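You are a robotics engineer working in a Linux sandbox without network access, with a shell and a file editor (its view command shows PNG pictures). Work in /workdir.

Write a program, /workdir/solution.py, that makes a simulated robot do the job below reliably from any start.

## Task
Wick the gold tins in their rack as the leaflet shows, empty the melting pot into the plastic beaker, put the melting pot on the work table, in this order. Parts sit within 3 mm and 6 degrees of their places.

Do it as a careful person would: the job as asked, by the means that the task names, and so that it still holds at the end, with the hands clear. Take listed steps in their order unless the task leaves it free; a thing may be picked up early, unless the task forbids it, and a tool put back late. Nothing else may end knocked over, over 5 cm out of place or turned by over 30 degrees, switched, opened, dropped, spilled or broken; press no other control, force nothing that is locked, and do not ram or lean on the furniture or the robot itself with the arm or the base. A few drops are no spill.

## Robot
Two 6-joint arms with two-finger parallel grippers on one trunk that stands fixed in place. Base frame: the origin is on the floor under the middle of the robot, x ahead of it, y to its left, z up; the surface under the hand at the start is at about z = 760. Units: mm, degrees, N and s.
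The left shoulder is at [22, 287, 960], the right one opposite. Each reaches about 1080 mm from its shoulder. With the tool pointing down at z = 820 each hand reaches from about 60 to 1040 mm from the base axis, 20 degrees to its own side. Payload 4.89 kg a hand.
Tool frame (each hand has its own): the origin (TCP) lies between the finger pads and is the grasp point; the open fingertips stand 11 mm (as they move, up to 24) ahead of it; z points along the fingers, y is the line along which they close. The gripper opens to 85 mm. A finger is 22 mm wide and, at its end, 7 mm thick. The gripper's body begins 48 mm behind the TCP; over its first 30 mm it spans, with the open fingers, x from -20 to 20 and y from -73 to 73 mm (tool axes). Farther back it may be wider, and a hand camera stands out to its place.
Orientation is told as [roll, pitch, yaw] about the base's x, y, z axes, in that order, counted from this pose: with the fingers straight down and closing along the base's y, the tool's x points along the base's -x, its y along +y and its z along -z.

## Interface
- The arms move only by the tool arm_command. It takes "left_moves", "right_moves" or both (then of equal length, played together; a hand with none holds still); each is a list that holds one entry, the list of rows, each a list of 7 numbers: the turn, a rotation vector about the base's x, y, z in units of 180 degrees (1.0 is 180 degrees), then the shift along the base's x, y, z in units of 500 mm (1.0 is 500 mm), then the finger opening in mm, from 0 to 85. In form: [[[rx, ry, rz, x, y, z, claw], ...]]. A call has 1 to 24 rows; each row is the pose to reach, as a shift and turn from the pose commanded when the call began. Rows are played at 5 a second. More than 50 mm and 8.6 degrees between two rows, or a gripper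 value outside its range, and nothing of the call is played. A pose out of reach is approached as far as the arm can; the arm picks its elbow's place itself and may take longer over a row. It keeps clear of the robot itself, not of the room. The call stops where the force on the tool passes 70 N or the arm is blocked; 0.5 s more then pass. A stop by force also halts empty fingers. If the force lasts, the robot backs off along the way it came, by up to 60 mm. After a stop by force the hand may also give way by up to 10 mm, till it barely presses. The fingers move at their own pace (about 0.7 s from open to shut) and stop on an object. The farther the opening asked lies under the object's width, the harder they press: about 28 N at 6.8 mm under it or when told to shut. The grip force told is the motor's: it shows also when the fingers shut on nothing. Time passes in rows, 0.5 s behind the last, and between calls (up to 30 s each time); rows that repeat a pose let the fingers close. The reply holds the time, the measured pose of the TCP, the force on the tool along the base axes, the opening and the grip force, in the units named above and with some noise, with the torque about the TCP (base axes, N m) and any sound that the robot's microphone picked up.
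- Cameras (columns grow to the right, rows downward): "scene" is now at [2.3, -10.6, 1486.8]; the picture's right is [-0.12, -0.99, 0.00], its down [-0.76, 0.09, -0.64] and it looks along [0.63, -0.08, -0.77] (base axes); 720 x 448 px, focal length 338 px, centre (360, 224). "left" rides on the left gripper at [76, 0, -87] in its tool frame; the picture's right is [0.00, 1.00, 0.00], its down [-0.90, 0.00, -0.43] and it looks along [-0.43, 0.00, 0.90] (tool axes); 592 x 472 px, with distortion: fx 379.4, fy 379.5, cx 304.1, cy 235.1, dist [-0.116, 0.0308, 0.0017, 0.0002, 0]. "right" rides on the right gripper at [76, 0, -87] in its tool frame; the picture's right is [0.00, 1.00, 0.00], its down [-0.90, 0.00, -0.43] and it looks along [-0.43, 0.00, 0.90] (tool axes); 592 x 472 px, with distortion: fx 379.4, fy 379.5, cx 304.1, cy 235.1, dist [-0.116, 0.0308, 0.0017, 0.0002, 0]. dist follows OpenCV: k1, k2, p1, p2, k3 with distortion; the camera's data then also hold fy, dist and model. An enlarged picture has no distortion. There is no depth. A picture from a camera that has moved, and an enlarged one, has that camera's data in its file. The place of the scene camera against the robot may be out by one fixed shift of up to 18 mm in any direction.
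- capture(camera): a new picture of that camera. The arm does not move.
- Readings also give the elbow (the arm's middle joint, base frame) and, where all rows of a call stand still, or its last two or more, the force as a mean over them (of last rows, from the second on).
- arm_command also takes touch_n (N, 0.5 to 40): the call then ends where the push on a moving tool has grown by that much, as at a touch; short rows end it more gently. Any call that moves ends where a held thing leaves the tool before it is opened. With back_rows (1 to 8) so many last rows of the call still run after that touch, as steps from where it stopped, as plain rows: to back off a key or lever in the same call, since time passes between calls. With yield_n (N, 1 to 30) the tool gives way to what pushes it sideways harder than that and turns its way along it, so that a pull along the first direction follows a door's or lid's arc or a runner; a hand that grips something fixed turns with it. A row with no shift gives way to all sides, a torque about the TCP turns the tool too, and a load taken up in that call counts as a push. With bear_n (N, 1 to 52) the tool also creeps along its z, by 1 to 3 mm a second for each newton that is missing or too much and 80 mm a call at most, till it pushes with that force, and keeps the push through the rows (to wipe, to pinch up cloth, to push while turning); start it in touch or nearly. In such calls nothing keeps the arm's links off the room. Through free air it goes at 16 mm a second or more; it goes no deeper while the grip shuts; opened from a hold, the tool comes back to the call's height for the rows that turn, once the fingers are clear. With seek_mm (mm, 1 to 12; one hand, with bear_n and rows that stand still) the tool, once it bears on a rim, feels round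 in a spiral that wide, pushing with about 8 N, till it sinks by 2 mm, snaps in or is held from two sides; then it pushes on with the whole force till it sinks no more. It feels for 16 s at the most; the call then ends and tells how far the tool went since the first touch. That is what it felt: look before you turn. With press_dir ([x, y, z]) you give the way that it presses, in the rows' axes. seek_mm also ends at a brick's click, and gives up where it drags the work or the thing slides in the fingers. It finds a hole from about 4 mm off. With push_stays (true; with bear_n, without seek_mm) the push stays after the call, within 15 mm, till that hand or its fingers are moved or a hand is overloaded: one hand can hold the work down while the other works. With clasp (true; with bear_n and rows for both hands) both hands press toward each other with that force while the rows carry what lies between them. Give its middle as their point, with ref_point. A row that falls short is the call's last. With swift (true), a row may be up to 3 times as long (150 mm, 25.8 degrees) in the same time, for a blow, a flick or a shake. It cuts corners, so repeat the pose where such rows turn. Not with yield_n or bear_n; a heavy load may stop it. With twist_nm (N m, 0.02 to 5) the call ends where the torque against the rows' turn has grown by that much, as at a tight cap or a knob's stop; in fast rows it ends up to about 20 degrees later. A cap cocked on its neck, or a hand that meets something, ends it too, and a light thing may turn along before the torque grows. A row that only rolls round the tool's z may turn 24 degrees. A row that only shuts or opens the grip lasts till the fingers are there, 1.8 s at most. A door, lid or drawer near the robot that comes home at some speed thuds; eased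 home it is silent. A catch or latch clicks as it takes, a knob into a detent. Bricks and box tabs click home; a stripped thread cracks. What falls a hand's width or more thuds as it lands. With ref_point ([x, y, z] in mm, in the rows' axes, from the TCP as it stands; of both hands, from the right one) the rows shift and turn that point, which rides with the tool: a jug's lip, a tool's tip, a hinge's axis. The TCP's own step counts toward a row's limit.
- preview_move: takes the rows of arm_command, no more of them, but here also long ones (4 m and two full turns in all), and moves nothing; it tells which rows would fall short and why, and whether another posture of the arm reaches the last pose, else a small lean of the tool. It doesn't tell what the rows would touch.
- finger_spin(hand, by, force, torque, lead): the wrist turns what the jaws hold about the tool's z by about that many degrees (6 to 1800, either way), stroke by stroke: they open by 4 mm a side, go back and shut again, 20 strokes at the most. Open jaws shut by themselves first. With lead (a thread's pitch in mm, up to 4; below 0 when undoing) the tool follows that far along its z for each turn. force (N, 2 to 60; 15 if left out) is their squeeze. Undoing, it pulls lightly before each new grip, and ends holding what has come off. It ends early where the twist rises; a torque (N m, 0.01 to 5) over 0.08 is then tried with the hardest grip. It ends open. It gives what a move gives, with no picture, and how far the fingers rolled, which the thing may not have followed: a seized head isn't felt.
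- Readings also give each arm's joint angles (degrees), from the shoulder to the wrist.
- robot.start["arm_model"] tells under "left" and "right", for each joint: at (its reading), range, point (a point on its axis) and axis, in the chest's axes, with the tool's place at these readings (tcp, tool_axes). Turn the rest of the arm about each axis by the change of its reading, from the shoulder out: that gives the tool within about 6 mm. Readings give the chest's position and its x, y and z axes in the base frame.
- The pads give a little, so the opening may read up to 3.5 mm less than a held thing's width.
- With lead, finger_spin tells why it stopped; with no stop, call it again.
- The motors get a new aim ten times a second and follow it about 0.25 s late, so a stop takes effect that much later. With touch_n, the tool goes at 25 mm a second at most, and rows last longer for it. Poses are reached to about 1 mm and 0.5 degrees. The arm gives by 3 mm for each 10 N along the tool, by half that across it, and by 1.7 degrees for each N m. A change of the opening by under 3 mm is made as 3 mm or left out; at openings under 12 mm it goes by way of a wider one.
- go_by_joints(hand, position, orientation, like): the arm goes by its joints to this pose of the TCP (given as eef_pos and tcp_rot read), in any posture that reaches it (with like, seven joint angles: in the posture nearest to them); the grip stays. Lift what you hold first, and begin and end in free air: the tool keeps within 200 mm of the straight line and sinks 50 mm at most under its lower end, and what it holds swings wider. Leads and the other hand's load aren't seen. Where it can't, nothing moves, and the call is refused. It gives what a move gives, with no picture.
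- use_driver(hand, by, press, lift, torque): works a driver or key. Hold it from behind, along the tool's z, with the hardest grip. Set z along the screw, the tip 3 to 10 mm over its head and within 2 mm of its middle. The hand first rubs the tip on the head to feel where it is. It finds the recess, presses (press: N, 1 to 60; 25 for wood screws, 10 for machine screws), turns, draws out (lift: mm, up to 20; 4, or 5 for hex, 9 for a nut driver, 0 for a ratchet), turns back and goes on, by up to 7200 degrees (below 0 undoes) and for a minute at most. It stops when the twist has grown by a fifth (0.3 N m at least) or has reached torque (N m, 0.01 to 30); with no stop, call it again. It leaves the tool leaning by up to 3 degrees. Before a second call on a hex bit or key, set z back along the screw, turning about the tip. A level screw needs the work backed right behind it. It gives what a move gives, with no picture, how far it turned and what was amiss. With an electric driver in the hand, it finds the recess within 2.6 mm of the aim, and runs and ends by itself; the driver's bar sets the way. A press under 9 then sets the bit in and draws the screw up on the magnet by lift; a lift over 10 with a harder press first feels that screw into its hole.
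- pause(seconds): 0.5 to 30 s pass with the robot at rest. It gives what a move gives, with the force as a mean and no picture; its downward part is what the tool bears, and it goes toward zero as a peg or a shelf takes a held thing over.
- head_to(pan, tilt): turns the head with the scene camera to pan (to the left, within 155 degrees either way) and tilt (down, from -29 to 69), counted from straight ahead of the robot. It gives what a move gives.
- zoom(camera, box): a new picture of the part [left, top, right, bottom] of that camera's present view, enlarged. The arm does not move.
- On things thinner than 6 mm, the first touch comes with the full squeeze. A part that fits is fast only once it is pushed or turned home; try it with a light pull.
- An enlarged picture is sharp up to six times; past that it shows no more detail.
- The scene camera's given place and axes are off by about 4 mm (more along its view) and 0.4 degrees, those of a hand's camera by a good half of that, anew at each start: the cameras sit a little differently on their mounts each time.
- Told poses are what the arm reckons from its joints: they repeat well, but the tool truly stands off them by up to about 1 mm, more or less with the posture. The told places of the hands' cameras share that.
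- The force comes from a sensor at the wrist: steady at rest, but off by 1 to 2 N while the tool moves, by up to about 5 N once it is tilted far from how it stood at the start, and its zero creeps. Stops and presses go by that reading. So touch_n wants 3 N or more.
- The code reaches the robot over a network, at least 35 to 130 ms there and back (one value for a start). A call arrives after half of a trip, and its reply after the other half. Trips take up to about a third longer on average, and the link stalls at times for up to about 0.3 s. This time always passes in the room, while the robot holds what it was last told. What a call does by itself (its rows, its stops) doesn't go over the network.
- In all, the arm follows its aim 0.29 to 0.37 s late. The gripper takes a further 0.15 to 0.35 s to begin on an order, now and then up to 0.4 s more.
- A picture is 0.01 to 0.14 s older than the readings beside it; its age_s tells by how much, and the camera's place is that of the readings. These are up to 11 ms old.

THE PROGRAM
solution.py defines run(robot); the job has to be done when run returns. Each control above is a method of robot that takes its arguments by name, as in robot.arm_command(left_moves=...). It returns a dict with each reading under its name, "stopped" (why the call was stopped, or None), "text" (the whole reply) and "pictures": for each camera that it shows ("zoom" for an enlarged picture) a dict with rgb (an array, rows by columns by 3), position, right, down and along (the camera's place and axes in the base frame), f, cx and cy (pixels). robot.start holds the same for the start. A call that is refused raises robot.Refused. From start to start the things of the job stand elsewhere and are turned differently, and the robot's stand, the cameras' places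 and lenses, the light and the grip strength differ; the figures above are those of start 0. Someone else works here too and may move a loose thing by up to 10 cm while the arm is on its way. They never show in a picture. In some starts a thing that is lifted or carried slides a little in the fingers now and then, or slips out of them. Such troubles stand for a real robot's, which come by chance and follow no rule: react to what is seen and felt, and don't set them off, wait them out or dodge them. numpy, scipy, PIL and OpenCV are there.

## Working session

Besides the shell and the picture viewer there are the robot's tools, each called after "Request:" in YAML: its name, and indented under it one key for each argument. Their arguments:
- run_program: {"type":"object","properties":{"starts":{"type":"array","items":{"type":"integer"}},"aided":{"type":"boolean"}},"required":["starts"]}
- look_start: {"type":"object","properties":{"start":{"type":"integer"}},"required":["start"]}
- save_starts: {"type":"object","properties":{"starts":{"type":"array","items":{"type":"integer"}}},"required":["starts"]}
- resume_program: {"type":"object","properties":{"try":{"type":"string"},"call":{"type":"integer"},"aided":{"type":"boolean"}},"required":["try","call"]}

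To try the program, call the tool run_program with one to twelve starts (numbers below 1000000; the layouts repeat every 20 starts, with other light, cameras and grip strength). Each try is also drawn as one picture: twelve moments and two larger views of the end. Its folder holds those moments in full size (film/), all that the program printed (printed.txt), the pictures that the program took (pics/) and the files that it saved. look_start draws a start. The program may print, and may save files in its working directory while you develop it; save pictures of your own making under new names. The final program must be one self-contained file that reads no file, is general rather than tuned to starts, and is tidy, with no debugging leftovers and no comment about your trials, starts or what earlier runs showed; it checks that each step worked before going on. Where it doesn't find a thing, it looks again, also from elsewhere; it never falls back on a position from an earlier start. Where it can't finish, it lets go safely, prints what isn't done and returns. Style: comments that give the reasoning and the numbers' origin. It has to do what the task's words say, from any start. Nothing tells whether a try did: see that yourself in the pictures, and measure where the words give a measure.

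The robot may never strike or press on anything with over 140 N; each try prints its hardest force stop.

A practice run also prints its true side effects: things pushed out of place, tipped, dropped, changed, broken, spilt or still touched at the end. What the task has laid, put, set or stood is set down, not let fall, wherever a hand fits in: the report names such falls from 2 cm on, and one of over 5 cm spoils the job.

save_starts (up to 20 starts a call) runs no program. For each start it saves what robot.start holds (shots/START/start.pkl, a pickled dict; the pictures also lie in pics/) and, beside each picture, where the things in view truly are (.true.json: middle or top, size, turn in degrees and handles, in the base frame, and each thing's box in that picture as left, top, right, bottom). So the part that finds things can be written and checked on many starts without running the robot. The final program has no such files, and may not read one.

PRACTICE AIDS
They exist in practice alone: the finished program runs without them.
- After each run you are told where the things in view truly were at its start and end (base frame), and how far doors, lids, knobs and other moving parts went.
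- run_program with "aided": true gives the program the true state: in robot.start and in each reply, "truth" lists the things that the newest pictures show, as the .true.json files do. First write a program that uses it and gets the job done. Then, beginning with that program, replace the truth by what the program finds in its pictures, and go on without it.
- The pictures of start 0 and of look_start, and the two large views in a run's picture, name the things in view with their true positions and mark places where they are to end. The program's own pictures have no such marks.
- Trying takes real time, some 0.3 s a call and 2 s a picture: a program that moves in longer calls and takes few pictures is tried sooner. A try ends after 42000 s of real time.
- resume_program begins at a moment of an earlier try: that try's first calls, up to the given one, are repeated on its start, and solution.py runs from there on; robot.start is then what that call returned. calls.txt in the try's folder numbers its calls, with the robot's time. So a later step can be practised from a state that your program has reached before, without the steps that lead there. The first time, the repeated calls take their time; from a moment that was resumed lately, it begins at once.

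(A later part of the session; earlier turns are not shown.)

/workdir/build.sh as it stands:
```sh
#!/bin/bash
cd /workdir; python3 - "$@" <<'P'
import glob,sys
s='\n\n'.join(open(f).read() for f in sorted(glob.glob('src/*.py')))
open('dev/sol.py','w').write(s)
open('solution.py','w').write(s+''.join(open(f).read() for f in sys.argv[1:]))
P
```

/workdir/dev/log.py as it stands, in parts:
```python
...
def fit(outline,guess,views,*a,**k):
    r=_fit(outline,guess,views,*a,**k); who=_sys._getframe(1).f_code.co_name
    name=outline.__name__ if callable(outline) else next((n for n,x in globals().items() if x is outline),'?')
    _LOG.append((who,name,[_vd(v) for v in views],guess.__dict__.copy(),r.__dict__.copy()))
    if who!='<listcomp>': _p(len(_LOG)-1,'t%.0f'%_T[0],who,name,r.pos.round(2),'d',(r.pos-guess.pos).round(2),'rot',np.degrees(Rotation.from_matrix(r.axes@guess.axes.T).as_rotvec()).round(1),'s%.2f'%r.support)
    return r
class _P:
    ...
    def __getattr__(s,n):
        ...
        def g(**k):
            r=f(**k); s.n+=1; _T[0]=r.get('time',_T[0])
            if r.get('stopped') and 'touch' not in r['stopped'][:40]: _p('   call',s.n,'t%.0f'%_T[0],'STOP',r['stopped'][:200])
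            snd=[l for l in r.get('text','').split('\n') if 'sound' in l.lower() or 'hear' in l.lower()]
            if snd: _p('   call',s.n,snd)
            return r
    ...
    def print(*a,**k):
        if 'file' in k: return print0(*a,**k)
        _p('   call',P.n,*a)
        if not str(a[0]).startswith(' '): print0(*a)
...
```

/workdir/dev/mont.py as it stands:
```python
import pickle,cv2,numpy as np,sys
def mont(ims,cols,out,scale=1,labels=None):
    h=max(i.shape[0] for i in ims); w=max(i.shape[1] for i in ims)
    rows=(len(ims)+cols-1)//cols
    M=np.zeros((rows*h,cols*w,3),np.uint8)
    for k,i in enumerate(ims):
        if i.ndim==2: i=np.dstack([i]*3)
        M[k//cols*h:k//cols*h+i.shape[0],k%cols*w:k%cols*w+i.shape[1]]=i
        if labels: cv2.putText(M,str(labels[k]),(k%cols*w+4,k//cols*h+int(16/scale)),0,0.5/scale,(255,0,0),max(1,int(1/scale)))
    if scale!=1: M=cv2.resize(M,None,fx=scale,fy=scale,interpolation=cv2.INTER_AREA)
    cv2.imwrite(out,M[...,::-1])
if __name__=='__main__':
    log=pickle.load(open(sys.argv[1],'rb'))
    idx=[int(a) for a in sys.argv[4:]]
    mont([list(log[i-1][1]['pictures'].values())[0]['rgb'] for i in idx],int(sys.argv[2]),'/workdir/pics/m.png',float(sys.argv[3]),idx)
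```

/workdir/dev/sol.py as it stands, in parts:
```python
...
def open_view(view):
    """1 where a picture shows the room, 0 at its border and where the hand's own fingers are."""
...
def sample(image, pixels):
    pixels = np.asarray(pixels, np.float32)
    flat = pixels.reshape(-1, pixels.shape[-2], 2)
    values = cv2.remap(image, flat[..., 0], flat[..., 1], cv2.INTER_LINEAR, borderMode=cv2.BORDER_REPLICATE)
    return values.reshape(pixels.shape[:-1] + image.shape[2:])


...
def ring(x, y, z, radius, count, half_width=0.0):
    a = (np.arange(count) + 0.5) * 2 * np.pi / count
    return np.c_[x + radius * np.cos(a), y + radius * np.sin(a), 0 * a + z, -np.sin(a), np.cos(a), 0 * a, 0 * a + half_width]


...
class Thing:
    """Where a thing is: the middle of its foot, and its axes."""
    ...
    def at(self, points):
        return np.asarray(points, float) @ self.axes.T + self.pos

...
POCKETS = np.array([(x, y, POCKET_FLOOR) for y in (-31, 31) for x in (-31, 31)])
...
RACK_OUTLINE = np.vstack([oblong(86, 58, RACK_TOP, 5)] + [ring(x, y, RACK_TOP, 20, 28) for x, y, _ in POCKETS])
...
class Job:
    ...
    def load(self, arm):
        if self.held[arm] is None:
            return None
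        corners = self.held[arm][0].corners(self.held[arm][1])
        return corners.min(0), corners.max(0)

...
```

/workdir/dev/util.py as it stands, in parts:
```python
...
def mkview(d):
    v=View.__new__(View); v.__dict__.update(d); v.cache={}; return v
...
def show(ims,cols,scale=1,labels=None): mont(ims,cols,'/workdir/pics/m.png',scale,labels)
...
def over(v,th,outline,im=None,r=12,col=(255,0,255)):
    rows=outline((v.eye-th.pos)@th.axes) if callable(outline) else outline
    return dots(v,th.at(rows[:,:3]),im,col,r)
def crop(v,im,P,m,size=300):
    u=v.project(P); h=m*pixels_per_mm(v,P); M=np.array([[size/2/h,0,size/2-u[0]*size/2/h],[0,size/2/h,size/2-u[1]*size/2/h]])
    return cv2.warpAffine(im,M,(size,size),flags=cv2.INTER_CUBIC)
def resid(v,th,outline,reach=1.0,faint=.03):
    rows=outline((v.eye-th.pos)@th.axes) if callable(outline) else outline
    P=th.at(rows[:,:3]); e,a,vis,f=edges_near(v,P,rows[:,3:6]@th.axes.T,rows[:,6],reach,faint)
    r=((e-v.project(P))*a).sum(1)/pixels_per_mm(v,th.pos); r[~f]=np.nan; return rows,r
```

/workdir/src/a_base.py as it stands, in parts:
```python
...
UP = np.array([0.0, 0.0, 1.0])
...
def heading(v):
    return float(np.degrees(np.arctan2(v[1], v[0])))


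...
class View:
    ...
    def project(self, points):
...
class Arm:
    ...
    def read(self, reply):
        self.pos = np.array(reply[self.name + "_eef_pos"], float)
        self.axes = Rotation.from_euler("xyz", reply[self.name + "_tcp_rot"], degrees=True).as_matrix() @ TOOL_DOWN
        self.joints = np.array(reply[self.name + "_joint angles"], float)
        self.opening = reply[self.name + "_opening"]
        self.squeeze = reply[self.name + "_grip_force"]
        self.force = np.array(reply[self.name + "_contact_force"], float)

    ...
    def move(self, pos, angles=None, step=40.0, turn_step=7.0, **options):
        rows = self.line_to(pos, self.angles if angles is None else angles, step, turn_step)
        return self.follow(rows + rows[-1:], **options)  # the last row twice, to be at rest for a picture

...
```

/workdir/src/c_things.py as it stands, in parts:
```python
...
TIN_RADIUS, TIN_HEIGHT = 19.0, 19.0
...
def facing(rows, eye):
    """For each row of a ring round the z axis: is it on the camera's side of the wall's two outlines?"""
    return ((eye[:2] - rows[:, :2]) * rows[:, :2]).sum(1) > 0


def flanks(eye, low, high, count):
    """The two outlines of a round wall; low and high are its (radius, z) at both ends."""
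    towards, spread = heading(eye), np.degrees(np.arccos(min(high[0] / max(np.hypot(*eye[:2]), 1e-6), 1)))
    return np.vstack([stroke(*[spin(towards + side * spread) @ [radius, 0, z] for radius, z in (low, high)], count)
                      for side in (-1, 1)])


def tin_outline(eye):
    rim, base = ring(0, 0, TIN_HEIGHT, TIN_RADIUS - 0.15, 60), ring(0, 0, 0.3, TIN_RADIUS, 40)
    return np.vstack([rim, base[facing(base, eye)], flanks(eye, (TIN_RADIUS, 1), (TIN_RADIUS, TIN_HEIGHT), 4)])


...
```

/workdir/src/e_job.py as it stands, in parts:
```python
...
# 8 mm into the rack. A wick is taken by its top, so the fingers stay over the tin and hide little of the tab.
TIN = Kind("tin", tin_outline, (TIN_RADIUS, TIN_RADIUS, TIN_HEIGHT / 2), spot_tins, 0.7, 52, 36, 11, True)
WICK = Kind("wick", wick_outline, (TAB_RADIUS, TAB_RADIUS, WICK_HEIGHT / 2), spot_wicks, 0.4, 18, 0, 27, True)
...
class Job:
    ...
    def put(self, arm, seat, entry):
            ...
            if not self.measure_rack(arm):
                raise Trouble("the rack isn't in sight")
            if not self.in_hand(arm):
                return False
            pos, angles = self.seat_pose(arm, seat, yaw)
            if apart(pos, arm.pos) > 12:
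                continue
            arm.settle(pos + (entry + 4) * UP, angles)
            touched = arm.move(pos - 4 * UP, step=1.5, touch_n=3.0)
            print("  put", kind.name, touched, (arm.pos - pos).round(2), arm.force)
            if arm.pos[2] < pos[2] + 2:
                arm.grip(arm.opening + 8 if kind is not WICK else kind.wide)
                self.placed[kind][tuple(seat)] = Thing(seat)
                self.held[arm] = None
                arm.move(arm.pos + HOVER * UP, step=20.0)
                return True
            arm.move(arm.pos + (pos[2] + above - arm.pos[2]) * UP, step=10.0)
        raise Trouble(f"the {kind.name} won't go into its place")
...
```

```bash
cd /workdir; ls runs/013_start0; cat runs/013_start0/dev.txt | cut -c1-200; wc -l solution.py
```

```text
calls.txt
dev.txt
film
film.png
fits.pkl
pics
printed.txt
solution.py
0 t38 note tin_outline [431.04 131.28 761.42] d [-0.21  0.03 -1.26] rot [0. 0. 0.] s0.79
1 t38 note tin_outline [490.08 115.33 761.11] d [ 0.08  0.33 -1.57] rot [0. 0. 0.] s0.71
2 t38 note tin_outline [510.96  22.5  760.95] d [ 0.96 -0.   -1.74] rot [0. 0. 0.] s0.67
3 t38 note tin_outline [417.66  43.76 761.67] d [-1.09  0.01 -1.02] rot [0. 0. 0.] s0.68
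4 t38 find_pot POT_OUTLINE [806.77 201.88 892.05] d [0.14 0.13 1.36] rot [ 0.   0.  -0.2] s0.64
5 t57 fit_beaker BEAKER_OUTLINE [737.36  39.15 861.84] d [-1.37  0.6   2.16] rot [-0.1 -1.   0. ] s0.65
6 t57 fit_beaker BEAKER_OUTLINE [739.27  40.8  857.78] d [ 0.55  2.25 -1.91] rot [-4.  -1.5  0. ] s0.47
7 t57 fit_beaker BEAKER_OUTLINE [736.78  39.58 860.22] d [-1.94  1.03  0.53] rot [-2.  -4.3 -0. ] s0.42
8 t57 fit_beaker BEAKER_OUTLINE [737.22  37.73 859.19] d [-1.51 -0.82 -0.5 ] rot [ 0.2 -4.7 -0. ] s0.44
9 t57 fit_beaker BEAKER_OUTLINE [737.98  38.36 862.19] d [-0.74 -0.19  2.51] rot [ 4.3 -2.5  0. ] s0.43
10 t57 fit_beaker BEAKER_OUTLINE [739.49  38.2  860.18] d [ 0.77 -0.35  0.49] rot [ 2.   2.3 -0. ] s0.46
11 t57 fit_beaker BEAKER_OUTLINE [739.41  39.63 861.08] d [0.69 1.08 1.4 ] rot [-1.2  0.3  0. ] s0.47
12 t61 close_look tin_outline [431.18 131.55 763.07] d [0.14 0.28 1.65] rot [0. 0. 0.] s0.82
13 t70 in_hand tin_outline [-0.61 -0.51 35.1 ] d [-0.81 -0.51  0.67] rot [ 0.4 -0.   0. ] s0.84
14 t74 measure_rack RACK_OUTLINE [ 469.58 -126.72  758.12] d [ 0.58 -0.72 -1.88] rot [0.  0.  1.5] s0.89
15 t74 in_hand tin_outline [-0.82 -0.63 35.33] d [-0.22 -0.12  0.23] rot [ 0.7 -0.7 -0. ] s0.98
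   call 36 t83 STOP stopped in row 14 (left hand): the force on the tool changed by as much as was asked; the commanded pose now lies on the row's line, as far along as the tool got
   call 36   put tin stopped in row 14 (left hand): the force on the tool changed by as much as was asked; the commanded pose now lies on the row's line, as far along as the tool got [ 0.72  0.28 -0.5
16 t90 close_look tin_outline [490.24 115.57 762.83] d [0.16 0.24 1.72] rot [0. 0. 0.] s0.79
17 t104 in_hand tin_outline [-1.38 -0.62 35.13] d [-0.96 -0.62  0.56] rot [ 1.  -0.6 -0. ] s0.95
18 t106 measure_rack RACK_OUTLINE [ 469.53 -127.02  758.06] d [-0.05 -0.3  -0.07] rot [ 0.  0. -0.] s0.87
19 t106 in_hand tin_outline [-1.31 -0.6  34.86] d [ 0.07  0.02 -0.27] rot [-0.1  0.1  0. ] s0.97
   call 56 t115 STOP stopped in row 9 (left hand): the force on the tool changed by as much as was asked; the commanded pose now lies on the row's line, as far along as the tool got
   call 56   put tin stopped in row 9 (left hand): the force on the tool changed by as much as was asked; the commanded pose now lies on the row's line, as far along as the tool got [0.33 0.38 4.56] [
20 t119 measure_rack RACK_OUTLINE [ 469.48 -126.99  757.95] d [-0.05  0.02 -0.1 ] rot [0. 0. 0.] s0.87
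21 t119 in_hand tin_outline [-2.58 -0.62 36.37] d [-1.28 -0.02  1.51] rot [-0.6  8.5  0. ] s1.00
   call 65 t128 STOP stopped in row 9 (left hand): the held thing left the tool; the commanded pose is now the measured one
   call 65   put tin stopped in row 9 (left hand): the held thing left the tool; the commanded pose is now the measured one [0.49 0.   2.54] [-0.7  0.2  1.8]
22 t132 measure_rack RACK_OUTLINE [ 469.57 -126.97  758.18] d [0.09 0.03 0.23] rot [0. 0. 0.] s0.89
23 t132 in_hand tin_outline [-2.33 -0.31 36.46] d [0.25 0.3  0.09] rot [ 1.3  0.  -0. ] s0.33
24 t134 close_look tin_outline [511.11  22.71 762.64] d [0.15 0.21 1.69] rot [0. 0. 0.] s0.86
25 t148 in_hand tin_outline [-0.29 -0.64 34.03] d [-0.7  -0.64  0.37] rot [ 1.  -0.6 -0. ] s0.95
26 t150 measure_rack RACK_OUTLINE [ 469.55 -126.92  758.08] d [-0.02  0.04 -0.1 ] rot [ 0.  0. -0.] s0.83
27 t150 in_hand tin_outline [-0.12 -0.57 33.87] d [ 0.17  0.07 -0.16] rot [-0.1  0.1  0. ] s0.97
   call 87 t159 STOP stopped in row 9 (left hand): the force on the tool changed by as much as was asked; the commanded pose now lies on the row's line, as far along as the tool got
   call 87   put tin stopped in row 9 (left hand): the force on the tool changed by as much as was asked; the commanded pose now lies on the row's line, as far along as the tool got [-0.33 -0.11  3.64
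   call 88 t160 STOP stopped in row 5 (left hand): the held thing left the tool; the commanded pose is now the measured one
28 t162 measure_rack RACK_OUTLINE [ 469.46 -127.12  758.02] d [-0.08 -0.19 -0.06] rot [0. 0. 0.] s0.83
29 t162 in_hand tin_outline [ 1.71  1.02 38.05] d [1.84 1.59 4.18] rot [-2.   4.1 -0. ] s0.58
   call 96 t171 STOP stopped in row 14 (left hand): the force on the tool changed by as much as was asked; the commanded pose now lies on the row's line, as far along as the tool got
   call 96   put tin stopped in row 14 (left hand): the force on the tool changed by as much as was asked; the commanded pose now lies on the row's line, as far along as the tool got [ 0.01  0.29 -1.1
30 t178 close_look tin_outline [417.98  42.94 763.02] d [ 0.31 -0.82  1.35] rot [0. 0. 0.] s0.87
31 t191 in_hand tin_outline [-1.33 -0.53 34.78] d [-1.37 -0.53  0.8 ] rot [-1.1 -2.6 -0. ] s0.88
32 t194 measure_rack RACK_OUTLINE [ 469.55 -127.1   758.25] d [0.09 0.02 0.23] rot [ 0.  0. -0.] s0.75
33 t194 in_hand tin_outline [-1.02 -0.71 34.64] d [ 0.31 -0.18 -0.14] rot [ 2.1  2.  -0. ] s0.97
   call 116 t203 STOP stopped in row 8 (left hand): the force on the tool changed by as much as was asked; the commanded pose now lies on the row's line, as far along as the tool got
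   call 116   put tin stopped in row 8 (left hand): the force on the tool changed by as much as was asked; the commanded pose now lies on the row's line, as far along as the tool got [0.48 0.28 5.5 ] 
34 t207 measure_rack RACK_OUTLINE [ 469.55 -126.98  758.08] d [ 0.    0.12 -0.17] rot [0. 0. 0.] s0.72
35 t207 in_hand tin_outline [-0.07 -0.65 34.47] d [ 0.95  0.06 -0.17] rot [-0.4  6.3 -0. ] s0.88
   call 125 t215 STOP stopped in row 8 (left hand): the force on the tool changed by as much as was asked; the commanded pose now lies on the row's line, as far along as the tool got
   call 125   put tin stopped in row 8 (left hand): the force on the tool changed by as much as was asked; the commanded pose now lies on the row's line, as far along as the tool got [0.18 0.74 5.63] 
36 t219 measure_rack RACK_OUTLINE [ 469.68 -126.88  757.94] d [ 0.12  0.09 -0.14] rot [ 0.  0. -0.] s0.74
37 t219 in_hand tin_outline [ 0.07 -0.37 36.53] d [0.14 0.28 2.06] rot [ 1.4  9.1 -0. ] s0.40
Traceback (most recent call last):
  File "solution.py", line 1200, in run
    try: _run(P)
         ~~~~^^^
  File "solution.py", line 1160, in run
    job.fill(job.left, TIN, POCKETS, RACK_TOP - POCKET_FLOOR)
    ~~~~~~~~^^^^^^^^^^^^^^^^^^^^^^^^^^^^^^^^^^^^^^^^^^^^^^^^^
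  File "solution.py", line 1152, in fill
    self.fetch(arm, kind)
    ~~~~~~~~~~^^^^^^^^^^^
  File "solution.py", line 1107, in fetch
    raise Trouble(f"no {kind.name} could be picked up")
<run_path>.Trouble: no tin could be picked up

1202 solution.py
```

View /workdir/runs/013_start0/film.png

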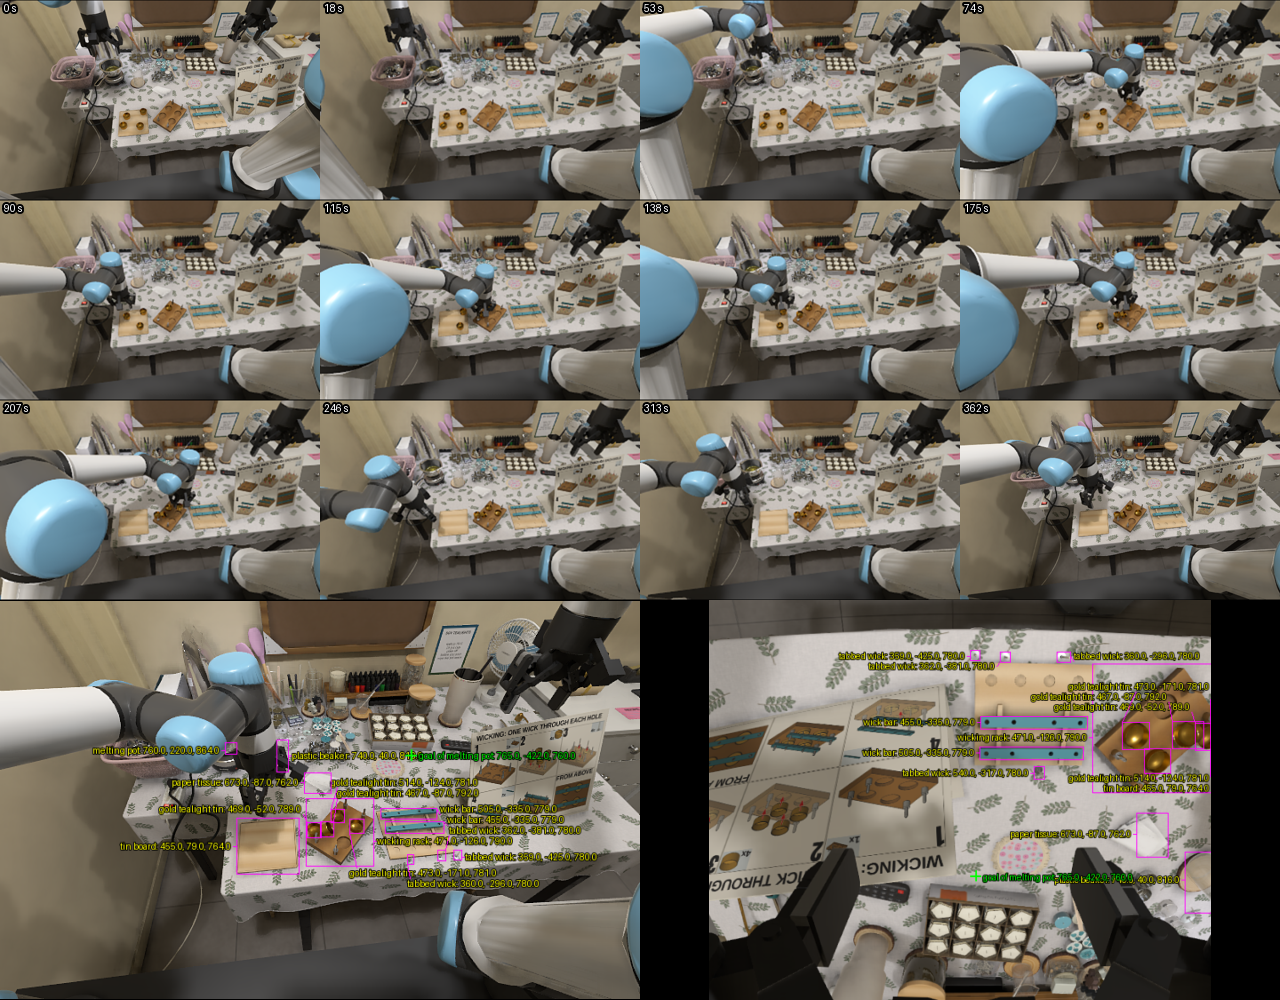

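```bash
cd /workdir/dev; cat >> util.py <<'E'
def fits(run):
    out=[]
    for who,name,vs,g,r in pickle.load(open(glob.glob(f'/workdir/runs/{run}/fits.pkl')[0],'rb')):
        G,R=Thing.__new__(Thing),Thing.__new__(Thing); G.__dict__=g; R.__dict__=r
        out.append((who,getattr(sol,name,None),[mkview(v) for v in vs],G,R))
    return out
def showfits(run,idx,cols=3,scale=1,r=14,mask=False,gain=1):
    F=fits(run); ims=[]
    for i in idx:
        who,o,vs,g,t=F[i]
        for v in vs[:2]:
            im=np.clip(v.rgb*float(gain),0,255).astype(np.uint8)
            if mask: im[cv2.Canny((open_view(v)*255).astype(np.uint8),50,100)>0]=(0,255,0)
            ims.append(over(v,t,o,im,r=r))
    show(ims,cols,scale)
E
python3 - <<'E'
from util import *
showfits('013*',[12,13,19,18,27,21],mask=True)
E
```

```text
(no output)
```

View /workdir/pics/m.png

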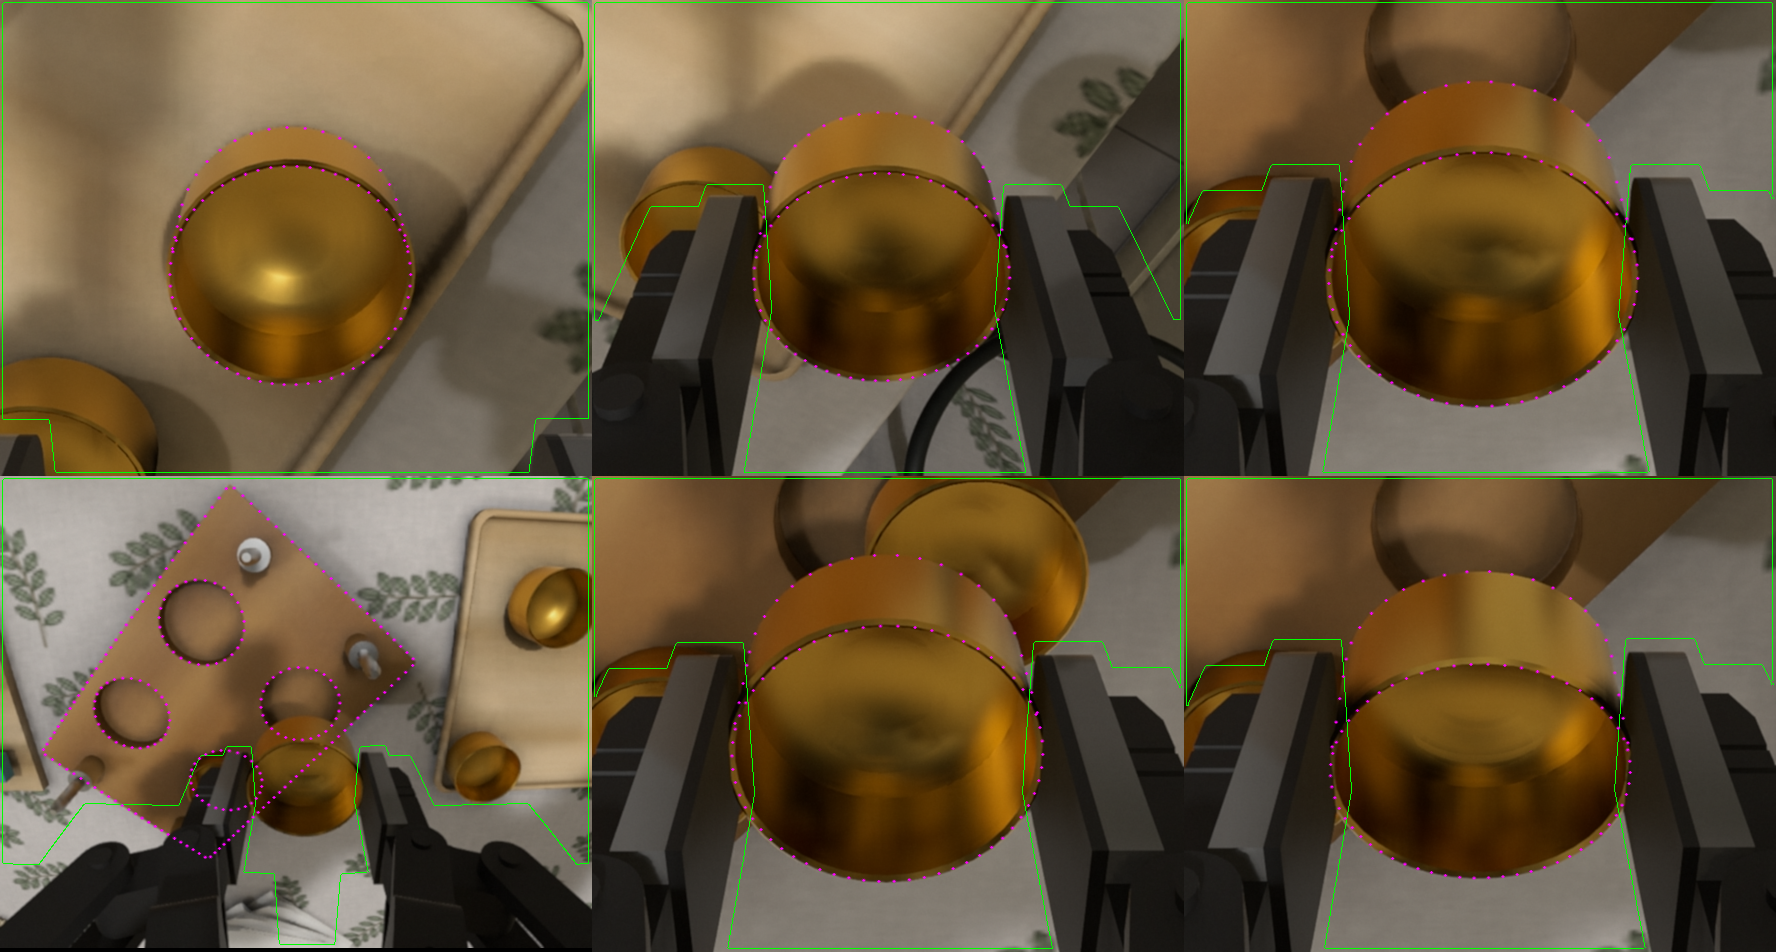

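```bash
cd /workdir/dev; python3 - <<'E'
from util import *
F=fits('013*'); ims=[]
for i in (16,24,19):
    who,o,vs,g,t=F[i]; v=vs[0]; e=(v.eye-t.pos)@t.axes; h=np.radians(heading(e))
    for z in (18.5,0.0):
        a,r=np.meshgrid(h+np.linspace(-np.pi,np.pi,1200),np.arange(21,16,-.025))
        P=t.at(np.dstack([r*np.cos(a),r*np.sin(a),0*a+z])); im=np.clip(sample(v.rgb,v.project(P))*1.4,0,255).astype(np.uint8)
        for rr in (17,18,19,20): im[int((21-rr)/.025),::6]=(0,255,255)
        ims.append(im)
show(ims,1)
E
```

```text
(no output)
```

View /workdir/pics/m.png

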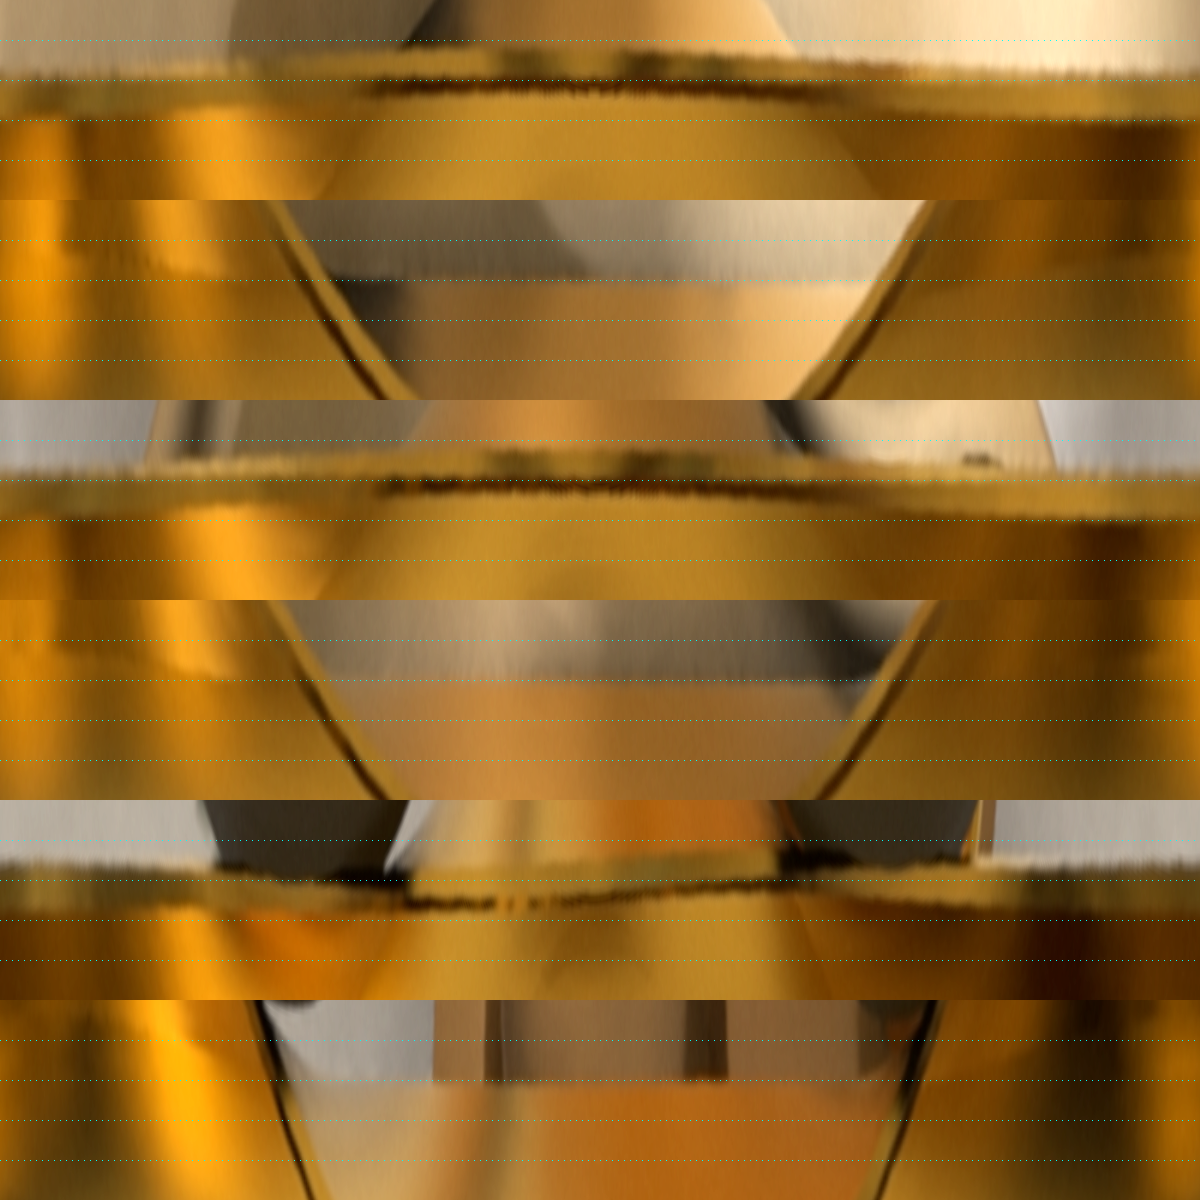

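```bash
cd /workdir; python3 - <<'E'
s=open('src/c_things.py').read()
s=s.replace('''    rim, base = ring(0, 0, TIN_HEIGHT, TIN_RADIUS - 0.15, 60), ring(0, 0, 0.3, TIN_RADIUS, 40)
    return np.vstack([rim, base[facing(base, eye)], flanks(eye, (TIN_RADIUS, 1), (TIN_RADIUS, TIN_HEIGHT), 4)])''','''    bead, base = ring(0, 0, TIN_HEIGHT - 0.6, 18.85, 60, 0.6), ring(0, 0, 0, TIN_RADIUS, 60)
    return np.vstack([bead, base[facing(base, eye)], flanks(eye, (TIN_RADIUS, 1), (TIN_RADIUS, TIN_HEIGHT - 4), 5)])''')
open('src/c_things.py','w').write(s)
s=open('src/e_job.py').read()
s=s.replace("0.7, 52, 36, 11","0.7, 52, 34, 11")
s=s.replace('''            touched = arm.move(pos - 4 * UP, step=1.5, touch_n=3.0)
            print("  put", kind.name, touched, (arm.pos - pos).round(2), arm.force)''','''            before = arm.pos - pos
            touched = arm.move(pos - 4 * UP, step=1.5, touch_n=3.0)
            print("  put", kind.name, bool(touched), before.round(2), (arm.pos - pos).round(2), arm.force, arm.opening, arm.squeeze, angles.round(1))''')
open('src/e_job.py','w').write(s)
s=open('dev/log.py').read()
s=s.replace("'touch' not in r['stopped'][:40]","'as much as was asked' not in r['stopped']").replace("if who!='<listcomp>'","if who not in('<listcomp>','fit_beaker')")
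open('dev/log.py','w').write(s)
E
./build.sh dev/log.py; cd dev; python3 - <<'E'
from util import *
F=fits('013*')
for i,(who,o,vs,g,t) in enumerate(F):
    if o is tin_outline and who!='note' and t.support>.7:
        n=fit(o,g,vs,(3,1,3,1,5,0) if who=='in_hand' else (3,3,1.5,0,0,0)); rows,r=resid(vs[0],n,o,.6); far=~facing(rows[:60],(vs[0].eye-n.pos)@n.axes)
        print(i,who,n.pos,n.pos-t.pos,np.degrees(Rotation.from_matrix(n.axes@g.axes.T).as_rotvec()),round(n.support,2),np.array([np.nanmedian(x) for x in(r[:60][far],r[:60][~far],r[60:-10],r[-10:-5],r[-5:])]))
E
```

```text
12 close_look [430.96 131.54 762.84] [-0.22 -0.01 -0.23] [0. 0. 0.] 0.73 [-0.03 -0.07  0.28 -0.33  0.23]
13 in_hand [-1.03 -0.53 35.49] [-0.43 -0.01  0.39] [ 0.18 -1.1   0.  ] 0.97 [ 0.02 -0.02  0.02 -0.05 -0.08]
15 in_hand [-1.09 -0.59 35.59] [-0.27  0.04  0.26] [-0.07 -1.41  0.  ] 1.0 [ 0.01 -0.01 -0.01  0.03 -0.14]
16 close_look [490.41 115.58 762.02] [ 0.17  0.01 -0.81] [0. 0. 0.] 0.78 [-0.01 -0.24  0.1  -0.21 -0.19]
17 in_hand [-1.66 -0.56 35.42] [-0.28  0.06  0.29] [ 0.08 -1.08  0.  ] 0.95 [ 0.01 -0.03  0.03 -0.06 -0.16]
19 in_hand [-1.6  -0.56 35.17] [-0.29  0.04  0.31] [-0.9  -0.34 -0.  ] 0.99 [ 0.   -0.03  0.03 -0.03 -0.16]
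21 in_hand [-3.03 -0.62 36.81] [-0.45 -0.    0.43] [-0.44  7.94 -0.  ] 0.89 [ 0.01 -0.08  0.   -0.08 -0.25]
24 close_look [511.28  22.69 761.91] [ 0.17 -0.03 -0.73] [0. 0. 0.] 0.73 [-0.01 -0.26  0.07 -0.3  -0.05]
25 in_hand [-0.54 -0.56 34.27] [-0.24  0.07  0.23] [ 0.12 -1.04 -0.  ] 1.0 [ 0.01 -0.02  0.02  0.01  0.01]
27 in_hand [-0.35 -0.48 34.11] [-0.23  0.09  0.23] [-1.04 -0.28  0.  ] 1.0 [ 0.01 -0.03  0.02  0.15 -0.14]
30 close_look [417.79  42.95 762.79] [-0.19  0.01 -0.23] [0. 0. 0.] 0.79 [-0.02 -0.07  0.25 -0.03  0.1 ]
31 in_hand [-1.33 -0.63 34.93] [ 0.   -0.1   0.15] [ 0.16 -1.05 -0.  ] 0.97 [ 0.   -0.02  0.01  0.03 -0.01]
33 in_hand [-1.2  -0.63 34.74] [-0.18  0.08  0.1 ] [1.34 1.45 0.  ] 0.93 [ 0.02 -0.01  0.02  0.01 -0.07]
35 in_hand [-0.37 -0.58 34.71] [-0.3   0.07  0.24] [-0.93  5.81 -0.  ] 0.95 [ 0.02 -0.04  0.01  0.1  -0.19]
```

Request:
run_program:
  starts: [0,2]
  aided: true

```text
start 0: the program ran to its end; ended at 126 s after 67 calls; force stops 0; side effects: wk tin3 is still touched; picture: runs/014_start0/film.png
truly, at the start (base frame, mm): wicking rack middle [471.0, -126.0, 790.0], turned 137.0 degrees; gold tealight tin middle [491.0, 116.0, 773.0], turned -90.0 degrees; gold tealight tin middle [512.0, 23.0, 773.0], turned -125.0 degrees; gold tealight tin middle [432.0, 132.0, 773.0], turned -157.0 degrees; gold tealight tin middle [419.0, 44.0, 773.0], turned -90.0 degrees; tabbed wick middle [540.0, -317.0, 780.0], turned -88.0 degrees; tabbed wick middle [359.0, -425.0, 780.0], turned -7.0 degrees; tabbed wick middle [362.0, -381.0, 780.0], turned 40.0 degrees; tabbed wick middle [360.0, -296.0, 780.0], turned 105.0 degrees; wick bar middle [455.0, -335.0, 779.0], turned -90.0 degrees; wick bar middle [505.0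, -335.0, 779.0], turned -90.0 degrees; melting pot middle [760.0, 220.0, 864.0], turned -110.0 degrees; plastic beaker middle [740.0, 40.0, 816.0], turned 63.0 degrees; work table top [765.0, -422.0, 760.0], turned -90.0 degrees; tin board middle [455.0, 80.0, 764.0], turned -90.0 degrees; wicking leaflet middle [526.0, -664.0, 893.0], turned -81.0 degrees
truly, at the end (base frame, mm): wicking rack middle [470.0, -126.0, 790.0], turned 138.0 degrees; gold tealight tin middle [491.0, 116.0, 773.0], turned -90.0 degrees; gold tealight tin middle [512.0, 23.0, 773.0], turned -125.0 degrees; gold tealight tin middle [508.0, -124.0, 847.0], turned 165.0 degrees; gold tealight tin middle [419.0, 44.0, 773.0], turned -90.0 degrees; tabbed wick middle [540.0, -317.0, 780.0], turned -88.0 degrees; tabbed wick middle [359.0, -425.0, 780.0], turned -7.0 degrees; tabbed wick middle [362.0, -381.0, 780.0], turned 40.0 degrees; tabbed wick middle [360.0, -296.0, 780.0], turned 105.0 degrees; wick bar middle [455.0, -335.0, 779.0], turned -90.0 degrees; wick bar middle [505.0, -335.0, 779.0], turned -90.0 degrees; melting pot middle [760.0, 220.0, 864.0], turned -110.0 degrees; plastic beaker middle [740.0, 40.0, 816.0], turned 63.0 degrees; work table top [765.0, -422.0, 760.0], turned -90.0 degrees; paper tissue middle [674.0, -102.0, 765.0], its own corners [[688.0, -54.0, 762.0], [684.0, -53.0, 762.0], [684.0, -54.0, 763.0], [688.0, -55.0, 764.0]], 28% lying open; paper tissue middle [673.0, -87.0, 762.0], its own corners [[695.0, -42.0, 760.0], [691.0, -41.0, 761.0], [690.0, -41.0, 761.0], [694.0, -43.0, 762.0]], 29% lying open
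truly, parts that move: heat dial turns from 0 (shut) to 180 (open) degrees: 0 at the start, 0 to 0 on the way, 0 at the end; power strip switch turns from -12 (shut) to 12 (open) degrees: 12 at the start, 12 to 12 on the way, 12 at the end
^^^^^^^^^^^^^^^^^^^^^^^^^^^^^^^^^^^
  File "solution.py", line 1154, in fill
    if self.put(arm, seat, entry):
       ~~~~~~~~^^^^^^^^^^^^^^^^^^
  File "solution.py", line 1148, in put
    raise Trouble(f"the {kind.name} won't go into its place")
<run_path>.Trouble: the tin won't go into its place

start 2: the program ran to its end; ended at 119 s after 64 calls; force stops 0; side effects: wk tin2 is still touched; picture: runs/014_start2/film.png
truly, at the start (base frame, mm): wicking rack middle [457.0, -124.0, 790.0], turned -77.0 degrees; gold tealight tin middle [482.0, 117.0, 773.0], turned -7.0 degrees; gold tealight tin middle [484.0, 30.0, 773.0], turned -35.0 degrees; gold tealight tin middle [403.0, 113.0, 773.0], turned -93.0 degrees; gold tealight tin middle [400.0, 41.0, 773.0], turned -93.0 degrees; tabbed wick middle [360.0, -401.0, 780.0], turned -155.0 degrees; tabbed wick middle [361.0, -346.0, 780.0], turned 150.0 degrees; tabbed wick middle [541.0, -310.0, 780.0], turned 57.0 degrees; tabbed wick middle [541.0, -419.0, 780.0], turned -138.0 degrees; wick bar middle [455.0, -335.0, 779.0], turned -90.0 degrees; wick bar middle [505.0, -335.0, 779.0], turned -90.0 degrees; melting pot middle [793.0, 225.0, 864.0], turned -103.0 degrees; plastic beaker middle [602.0, 47.0, 805.0], turned -24.0 degrees; work table top [765.0, -423.0, 760.0], turned -90.0 degrees; tin board middle [437.0, 75.0, 764.0], turned -93.0 degrees; wick board middle [450.0, -335.0, 767.0], turned -90.0 degrees
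truly, at the end (base frame, mm): wicking rack middle [457.0, -124.0, 790.0], turned -77.0 degrees; gold tealight tin middle [482.0, 117.0, 773.0], turned -7.0 degrees; gold tealight tin middle [494.0, -150.0, 845.0], turned -5.0 degrees; gold tealight tin middle [403.0, 113.0, 773.0], turned -93.0 degrees; gold tealight tin middle [400.0, 41.0, 773.0], turned -93.0 degrees; tabbed wick middle [360.0, -401.0, 780.0], turned -155.0 degrees; tabbed wick middle [361.0, -346.0, 780.0], turned 150.0 degrees; tabbed wick middle [541.0, -310.0, 780.0], turned 57.0 degrees; tabbed wick middle [541.0, -419.0, 780.0], turned -138.0 degrees; wick bar middle [455.0, -335.0, 779.0], turned -90.0 degrees; wick bar middle [505.0, -335.0, 779.0], turned -90.0 degrees; plastic beaker middle [602.0, 47.0, 805.0], turned -24.0 degrees; work table top [765.0, -423.0, 760.0], turned -90.0 degrees; paper tissue middle [674.0, -102.0, 765.0], its own corners [[688.0, -54.0, 762.0], [684.0, -54.0, 762.0], [684.0, -54.0, 763.0], [688.0, -55.0, 764.0]], 28% lying open; paper tissue middle [681.0, -114.0, 767.0], its own corners [[685.0, -64.0, 766.0], [681.0, -64.0, 766.0], [681.0, -64.0, 767.0], [685.0, -65.0, 767.0]], 29% lying open; paper tissue middle [673.0, -87.0, 762.0], its own corners [[695.0, -42.0, 760.0], [691.0, -41.0, 761.0], [690.0, -41.0, 761.0], [694.0, -43.0, 762.0]], 29% lying open
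truly, parts that move: power strip switch turns from -12 (shut) to 12 (open) degrees: 12 at the start, 12 to 12 on the way, 12 at the end
^^^^^^^^^^^^^^^^^^^^^^^^^^^^^^^^^^^
  File "solution.py", line 1154, in fill
    if self.put(arm, seat, entry):
       ~~~~~~~~^^^^^^^^^^^^^^^^^^
  File "solution.py", line 1148, in put
    raise Trouble(f"the {kind.name} won't go into its place")
<run_path>.Trouble: the tin won't go into its place
```

```bash
cd /workdir; cat runs/014_start0/dev.txt | cut -c1-200 | tail -n +6 | head -18; cat runs/014_start2/dev.txt | cut -c1-200 | tail -n +6 | head -18; cd dev; python3 - <<'E'
from util import *
F=fits('014_start0'); v=F[14][2][0]; r=F[14][4]; ims=[]
for p in POCKETS: ims.append(crop(v,np.clip(over(v,r,RACK_OUTLINE,r=4)*1.3,0,255).astype(np.uint8),r.at(p+[0,0,8]),26,400))
show(ims,4)
E
```

```text
12 t60 close_look tin_outline [430.9  131.6  763.52] d [-0.18  0.34  0.04] rot [0. 0. 0.] s0.72
13 t73 in_hand tin_outline [-1.69 -0.56 35.71] d [-1.56 -0.56  1.13] rot [ 0.1 -1.2 -0. ] s0.97
14 t76 measure_rack RACK_OUTLINE [ 469.61 -127.03  758.56] d [ 0.61 -1.03 -1.44] rot [0.  0.  1.5] s0.89
15 t76 in_hand tin_outline [-1.8  -0.61 35.84] d [-0.1  -0.05  0.13] rot [ 0.1 -0.4 -0. ] s0.99
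   call 39   put tin True [ 0.68  0.13 12.57] [0.08 0.13 4.07] [ 0.2 -0.4  0.3] 36.3 8.8 [0.  1.8 0. ]
16 t89 measure_rack RACK_OUTLINE [ 469.33 -126.58  758.5 ] d [-0.28  0.45 -0.06] rot [0.  0.  0.1] s0.90
17 t89 in_hand tin_outline [-1.26 -0.39 35.32] d [ 0.54  0.22 -0.52] rot [-0.7 10.7 -0. ] s0.94
   call 48   put tin True [ 0.18  0.53 12.01] [0.18 0.33 7.01] [ 0.6 -0.1 -0.3] 36.3 8.2 [-0.  -8.9 -0.7]
18 t102 measure_rack RACK_OUTLINE [ 469.33 -126.59  758.8 ] d [-0.  -0.   0.3] rot [ 0.  0. -0.] s0.93
19 t102 in_hand tin_outline [-0.76 -0.38 35.06] d [ 0.5   0.01 -0.26] rot [-0.3  2.5 -0. ] s0.93
   call 57   put tin True [-0.14  0.79 11.89] [0.36 0.59 6.59] [ 0.4 -0.3 -0.6] 36.3 8.9 [  0.  -11.4  -0.9]
20 t114 measure_rack RACK_OUTLINE [ 469.32 -126.84  758.76] d [-0.01 -0.26 -0.04] rot [ 0.  0. -0.] s0.95
21 t114 in_hand tin_outline [-0.24 -0.38 34.8 ] d [ 0.52 -0.   -0.26] rot [-0.2  3.4  0. ] s0.91
   call 66   put tin True [-1.000e-02 -4.000e-02  1.126e+01] [ 0.29 -0.34  5.06] [-0.4 -0.3 -0.3] 36.3 8.9 [  0.  -14.8  -1.1]
Traceback (most recent call last):
  File "solution.py", line 1201, in run
    try: _run(P)
         ~~~~^^^
12 t57 close_look tin_outline [484.88  30.7  763.49] d [ 0.24  0.03 -0.27] rot [0. 0. 0.] s0.92
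13 t72 in_hand tin_outline [-1.15  0.63 35.87] d [-1.44  0.63  1.16] rot [ 0.  -1.2 -0. ] s0.99
14 t74 measure_rack RACK_OUTLINE [ 464.5  -126.51  763.47] d [-1.5  -0.51  3.47] rot [ 0.   0.  -0.8] s0.32
15 t74 measure_rack RACK_OUTLINE [ 457.97 -123.49  759.12] d [ 0.97 -0.49 -0.26] rot [ 0.   0.  -0.8] s0.89
16 t74 measure_rack RACK_OUTLINE [ 566.17 -183.97  757.54] d [-1.83 -0.97 -1.84] rot [0.  0.  0.9] s0.16
17 t74 in_hand tin_outline [-1.09  0.64 35.86] d [ 0.05  0.01 -0.02] rot [-0.   0.1 -0. ] s0.96
   call 39   put tin True [-0.61 -0.04 12.61] [-0.31  0.06  6.81] [-0.2  0.1  1.5] 37.4 14.2 [60.   1.  -0.1]
18 t87 measure_rack RACK_OUTLINE [ 458.15 -123.41  759.03] d [ 0.17  0.09 -0.09] rot [0. 0. 0.] s0.87
19 t87 in_hand tin_outline [-1.03  0.63 35.85] d [ 0.06 -0.01 -0.01] rot [ 0.   0.4 -0. ] s0.96
   call 45   put tin True [-0.19  0.12 12.22] [ 0.21 -0.18  6.92] [-0.2 -0.4  1.4] 37.4 14.1 [60.   0.6 -0.1]
20 t96 measure_rack RACK_OUTLINE [ 458.22 -123.38  759.06] d [0.07 0.03 0.03] rot [ 0.  0. -0.] s0.87
21 t96 in_hand tin_outline [-0.82  0.63 35.86] d [0.21 0.   0.01] rot [0. 1. 0.] s0.97
   call 54   put tin True [ 0.03  0.15 12.29] [0.13 0.15 6.79] [-0.2  0.2  1. ] 37.4 14.0 [60.  -0.3 -0.1]
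22 t108 measure_rack RACK_OUTLINE [ 458.16 -123.6   759.06] d [-0.06 -0.22  0.  ] rot [ 0.  0. -0.] s0.88
23 t108 in_hand tin_outline [-0.73  0.63 35.83] d [ 0.09 -0.   -0.02] rot [ 0.   0.4 -0. ] s0.96
   call 63   put tin True [-0.85 -0.41 12.01] [-0.85 -0.61  6.91] [-0.1  0.1  1.4] 37.4 14.0 [60.  -0.7 -0.1]
Traceback (most recent call last):
  File "solution.py", line 1201, in run
```

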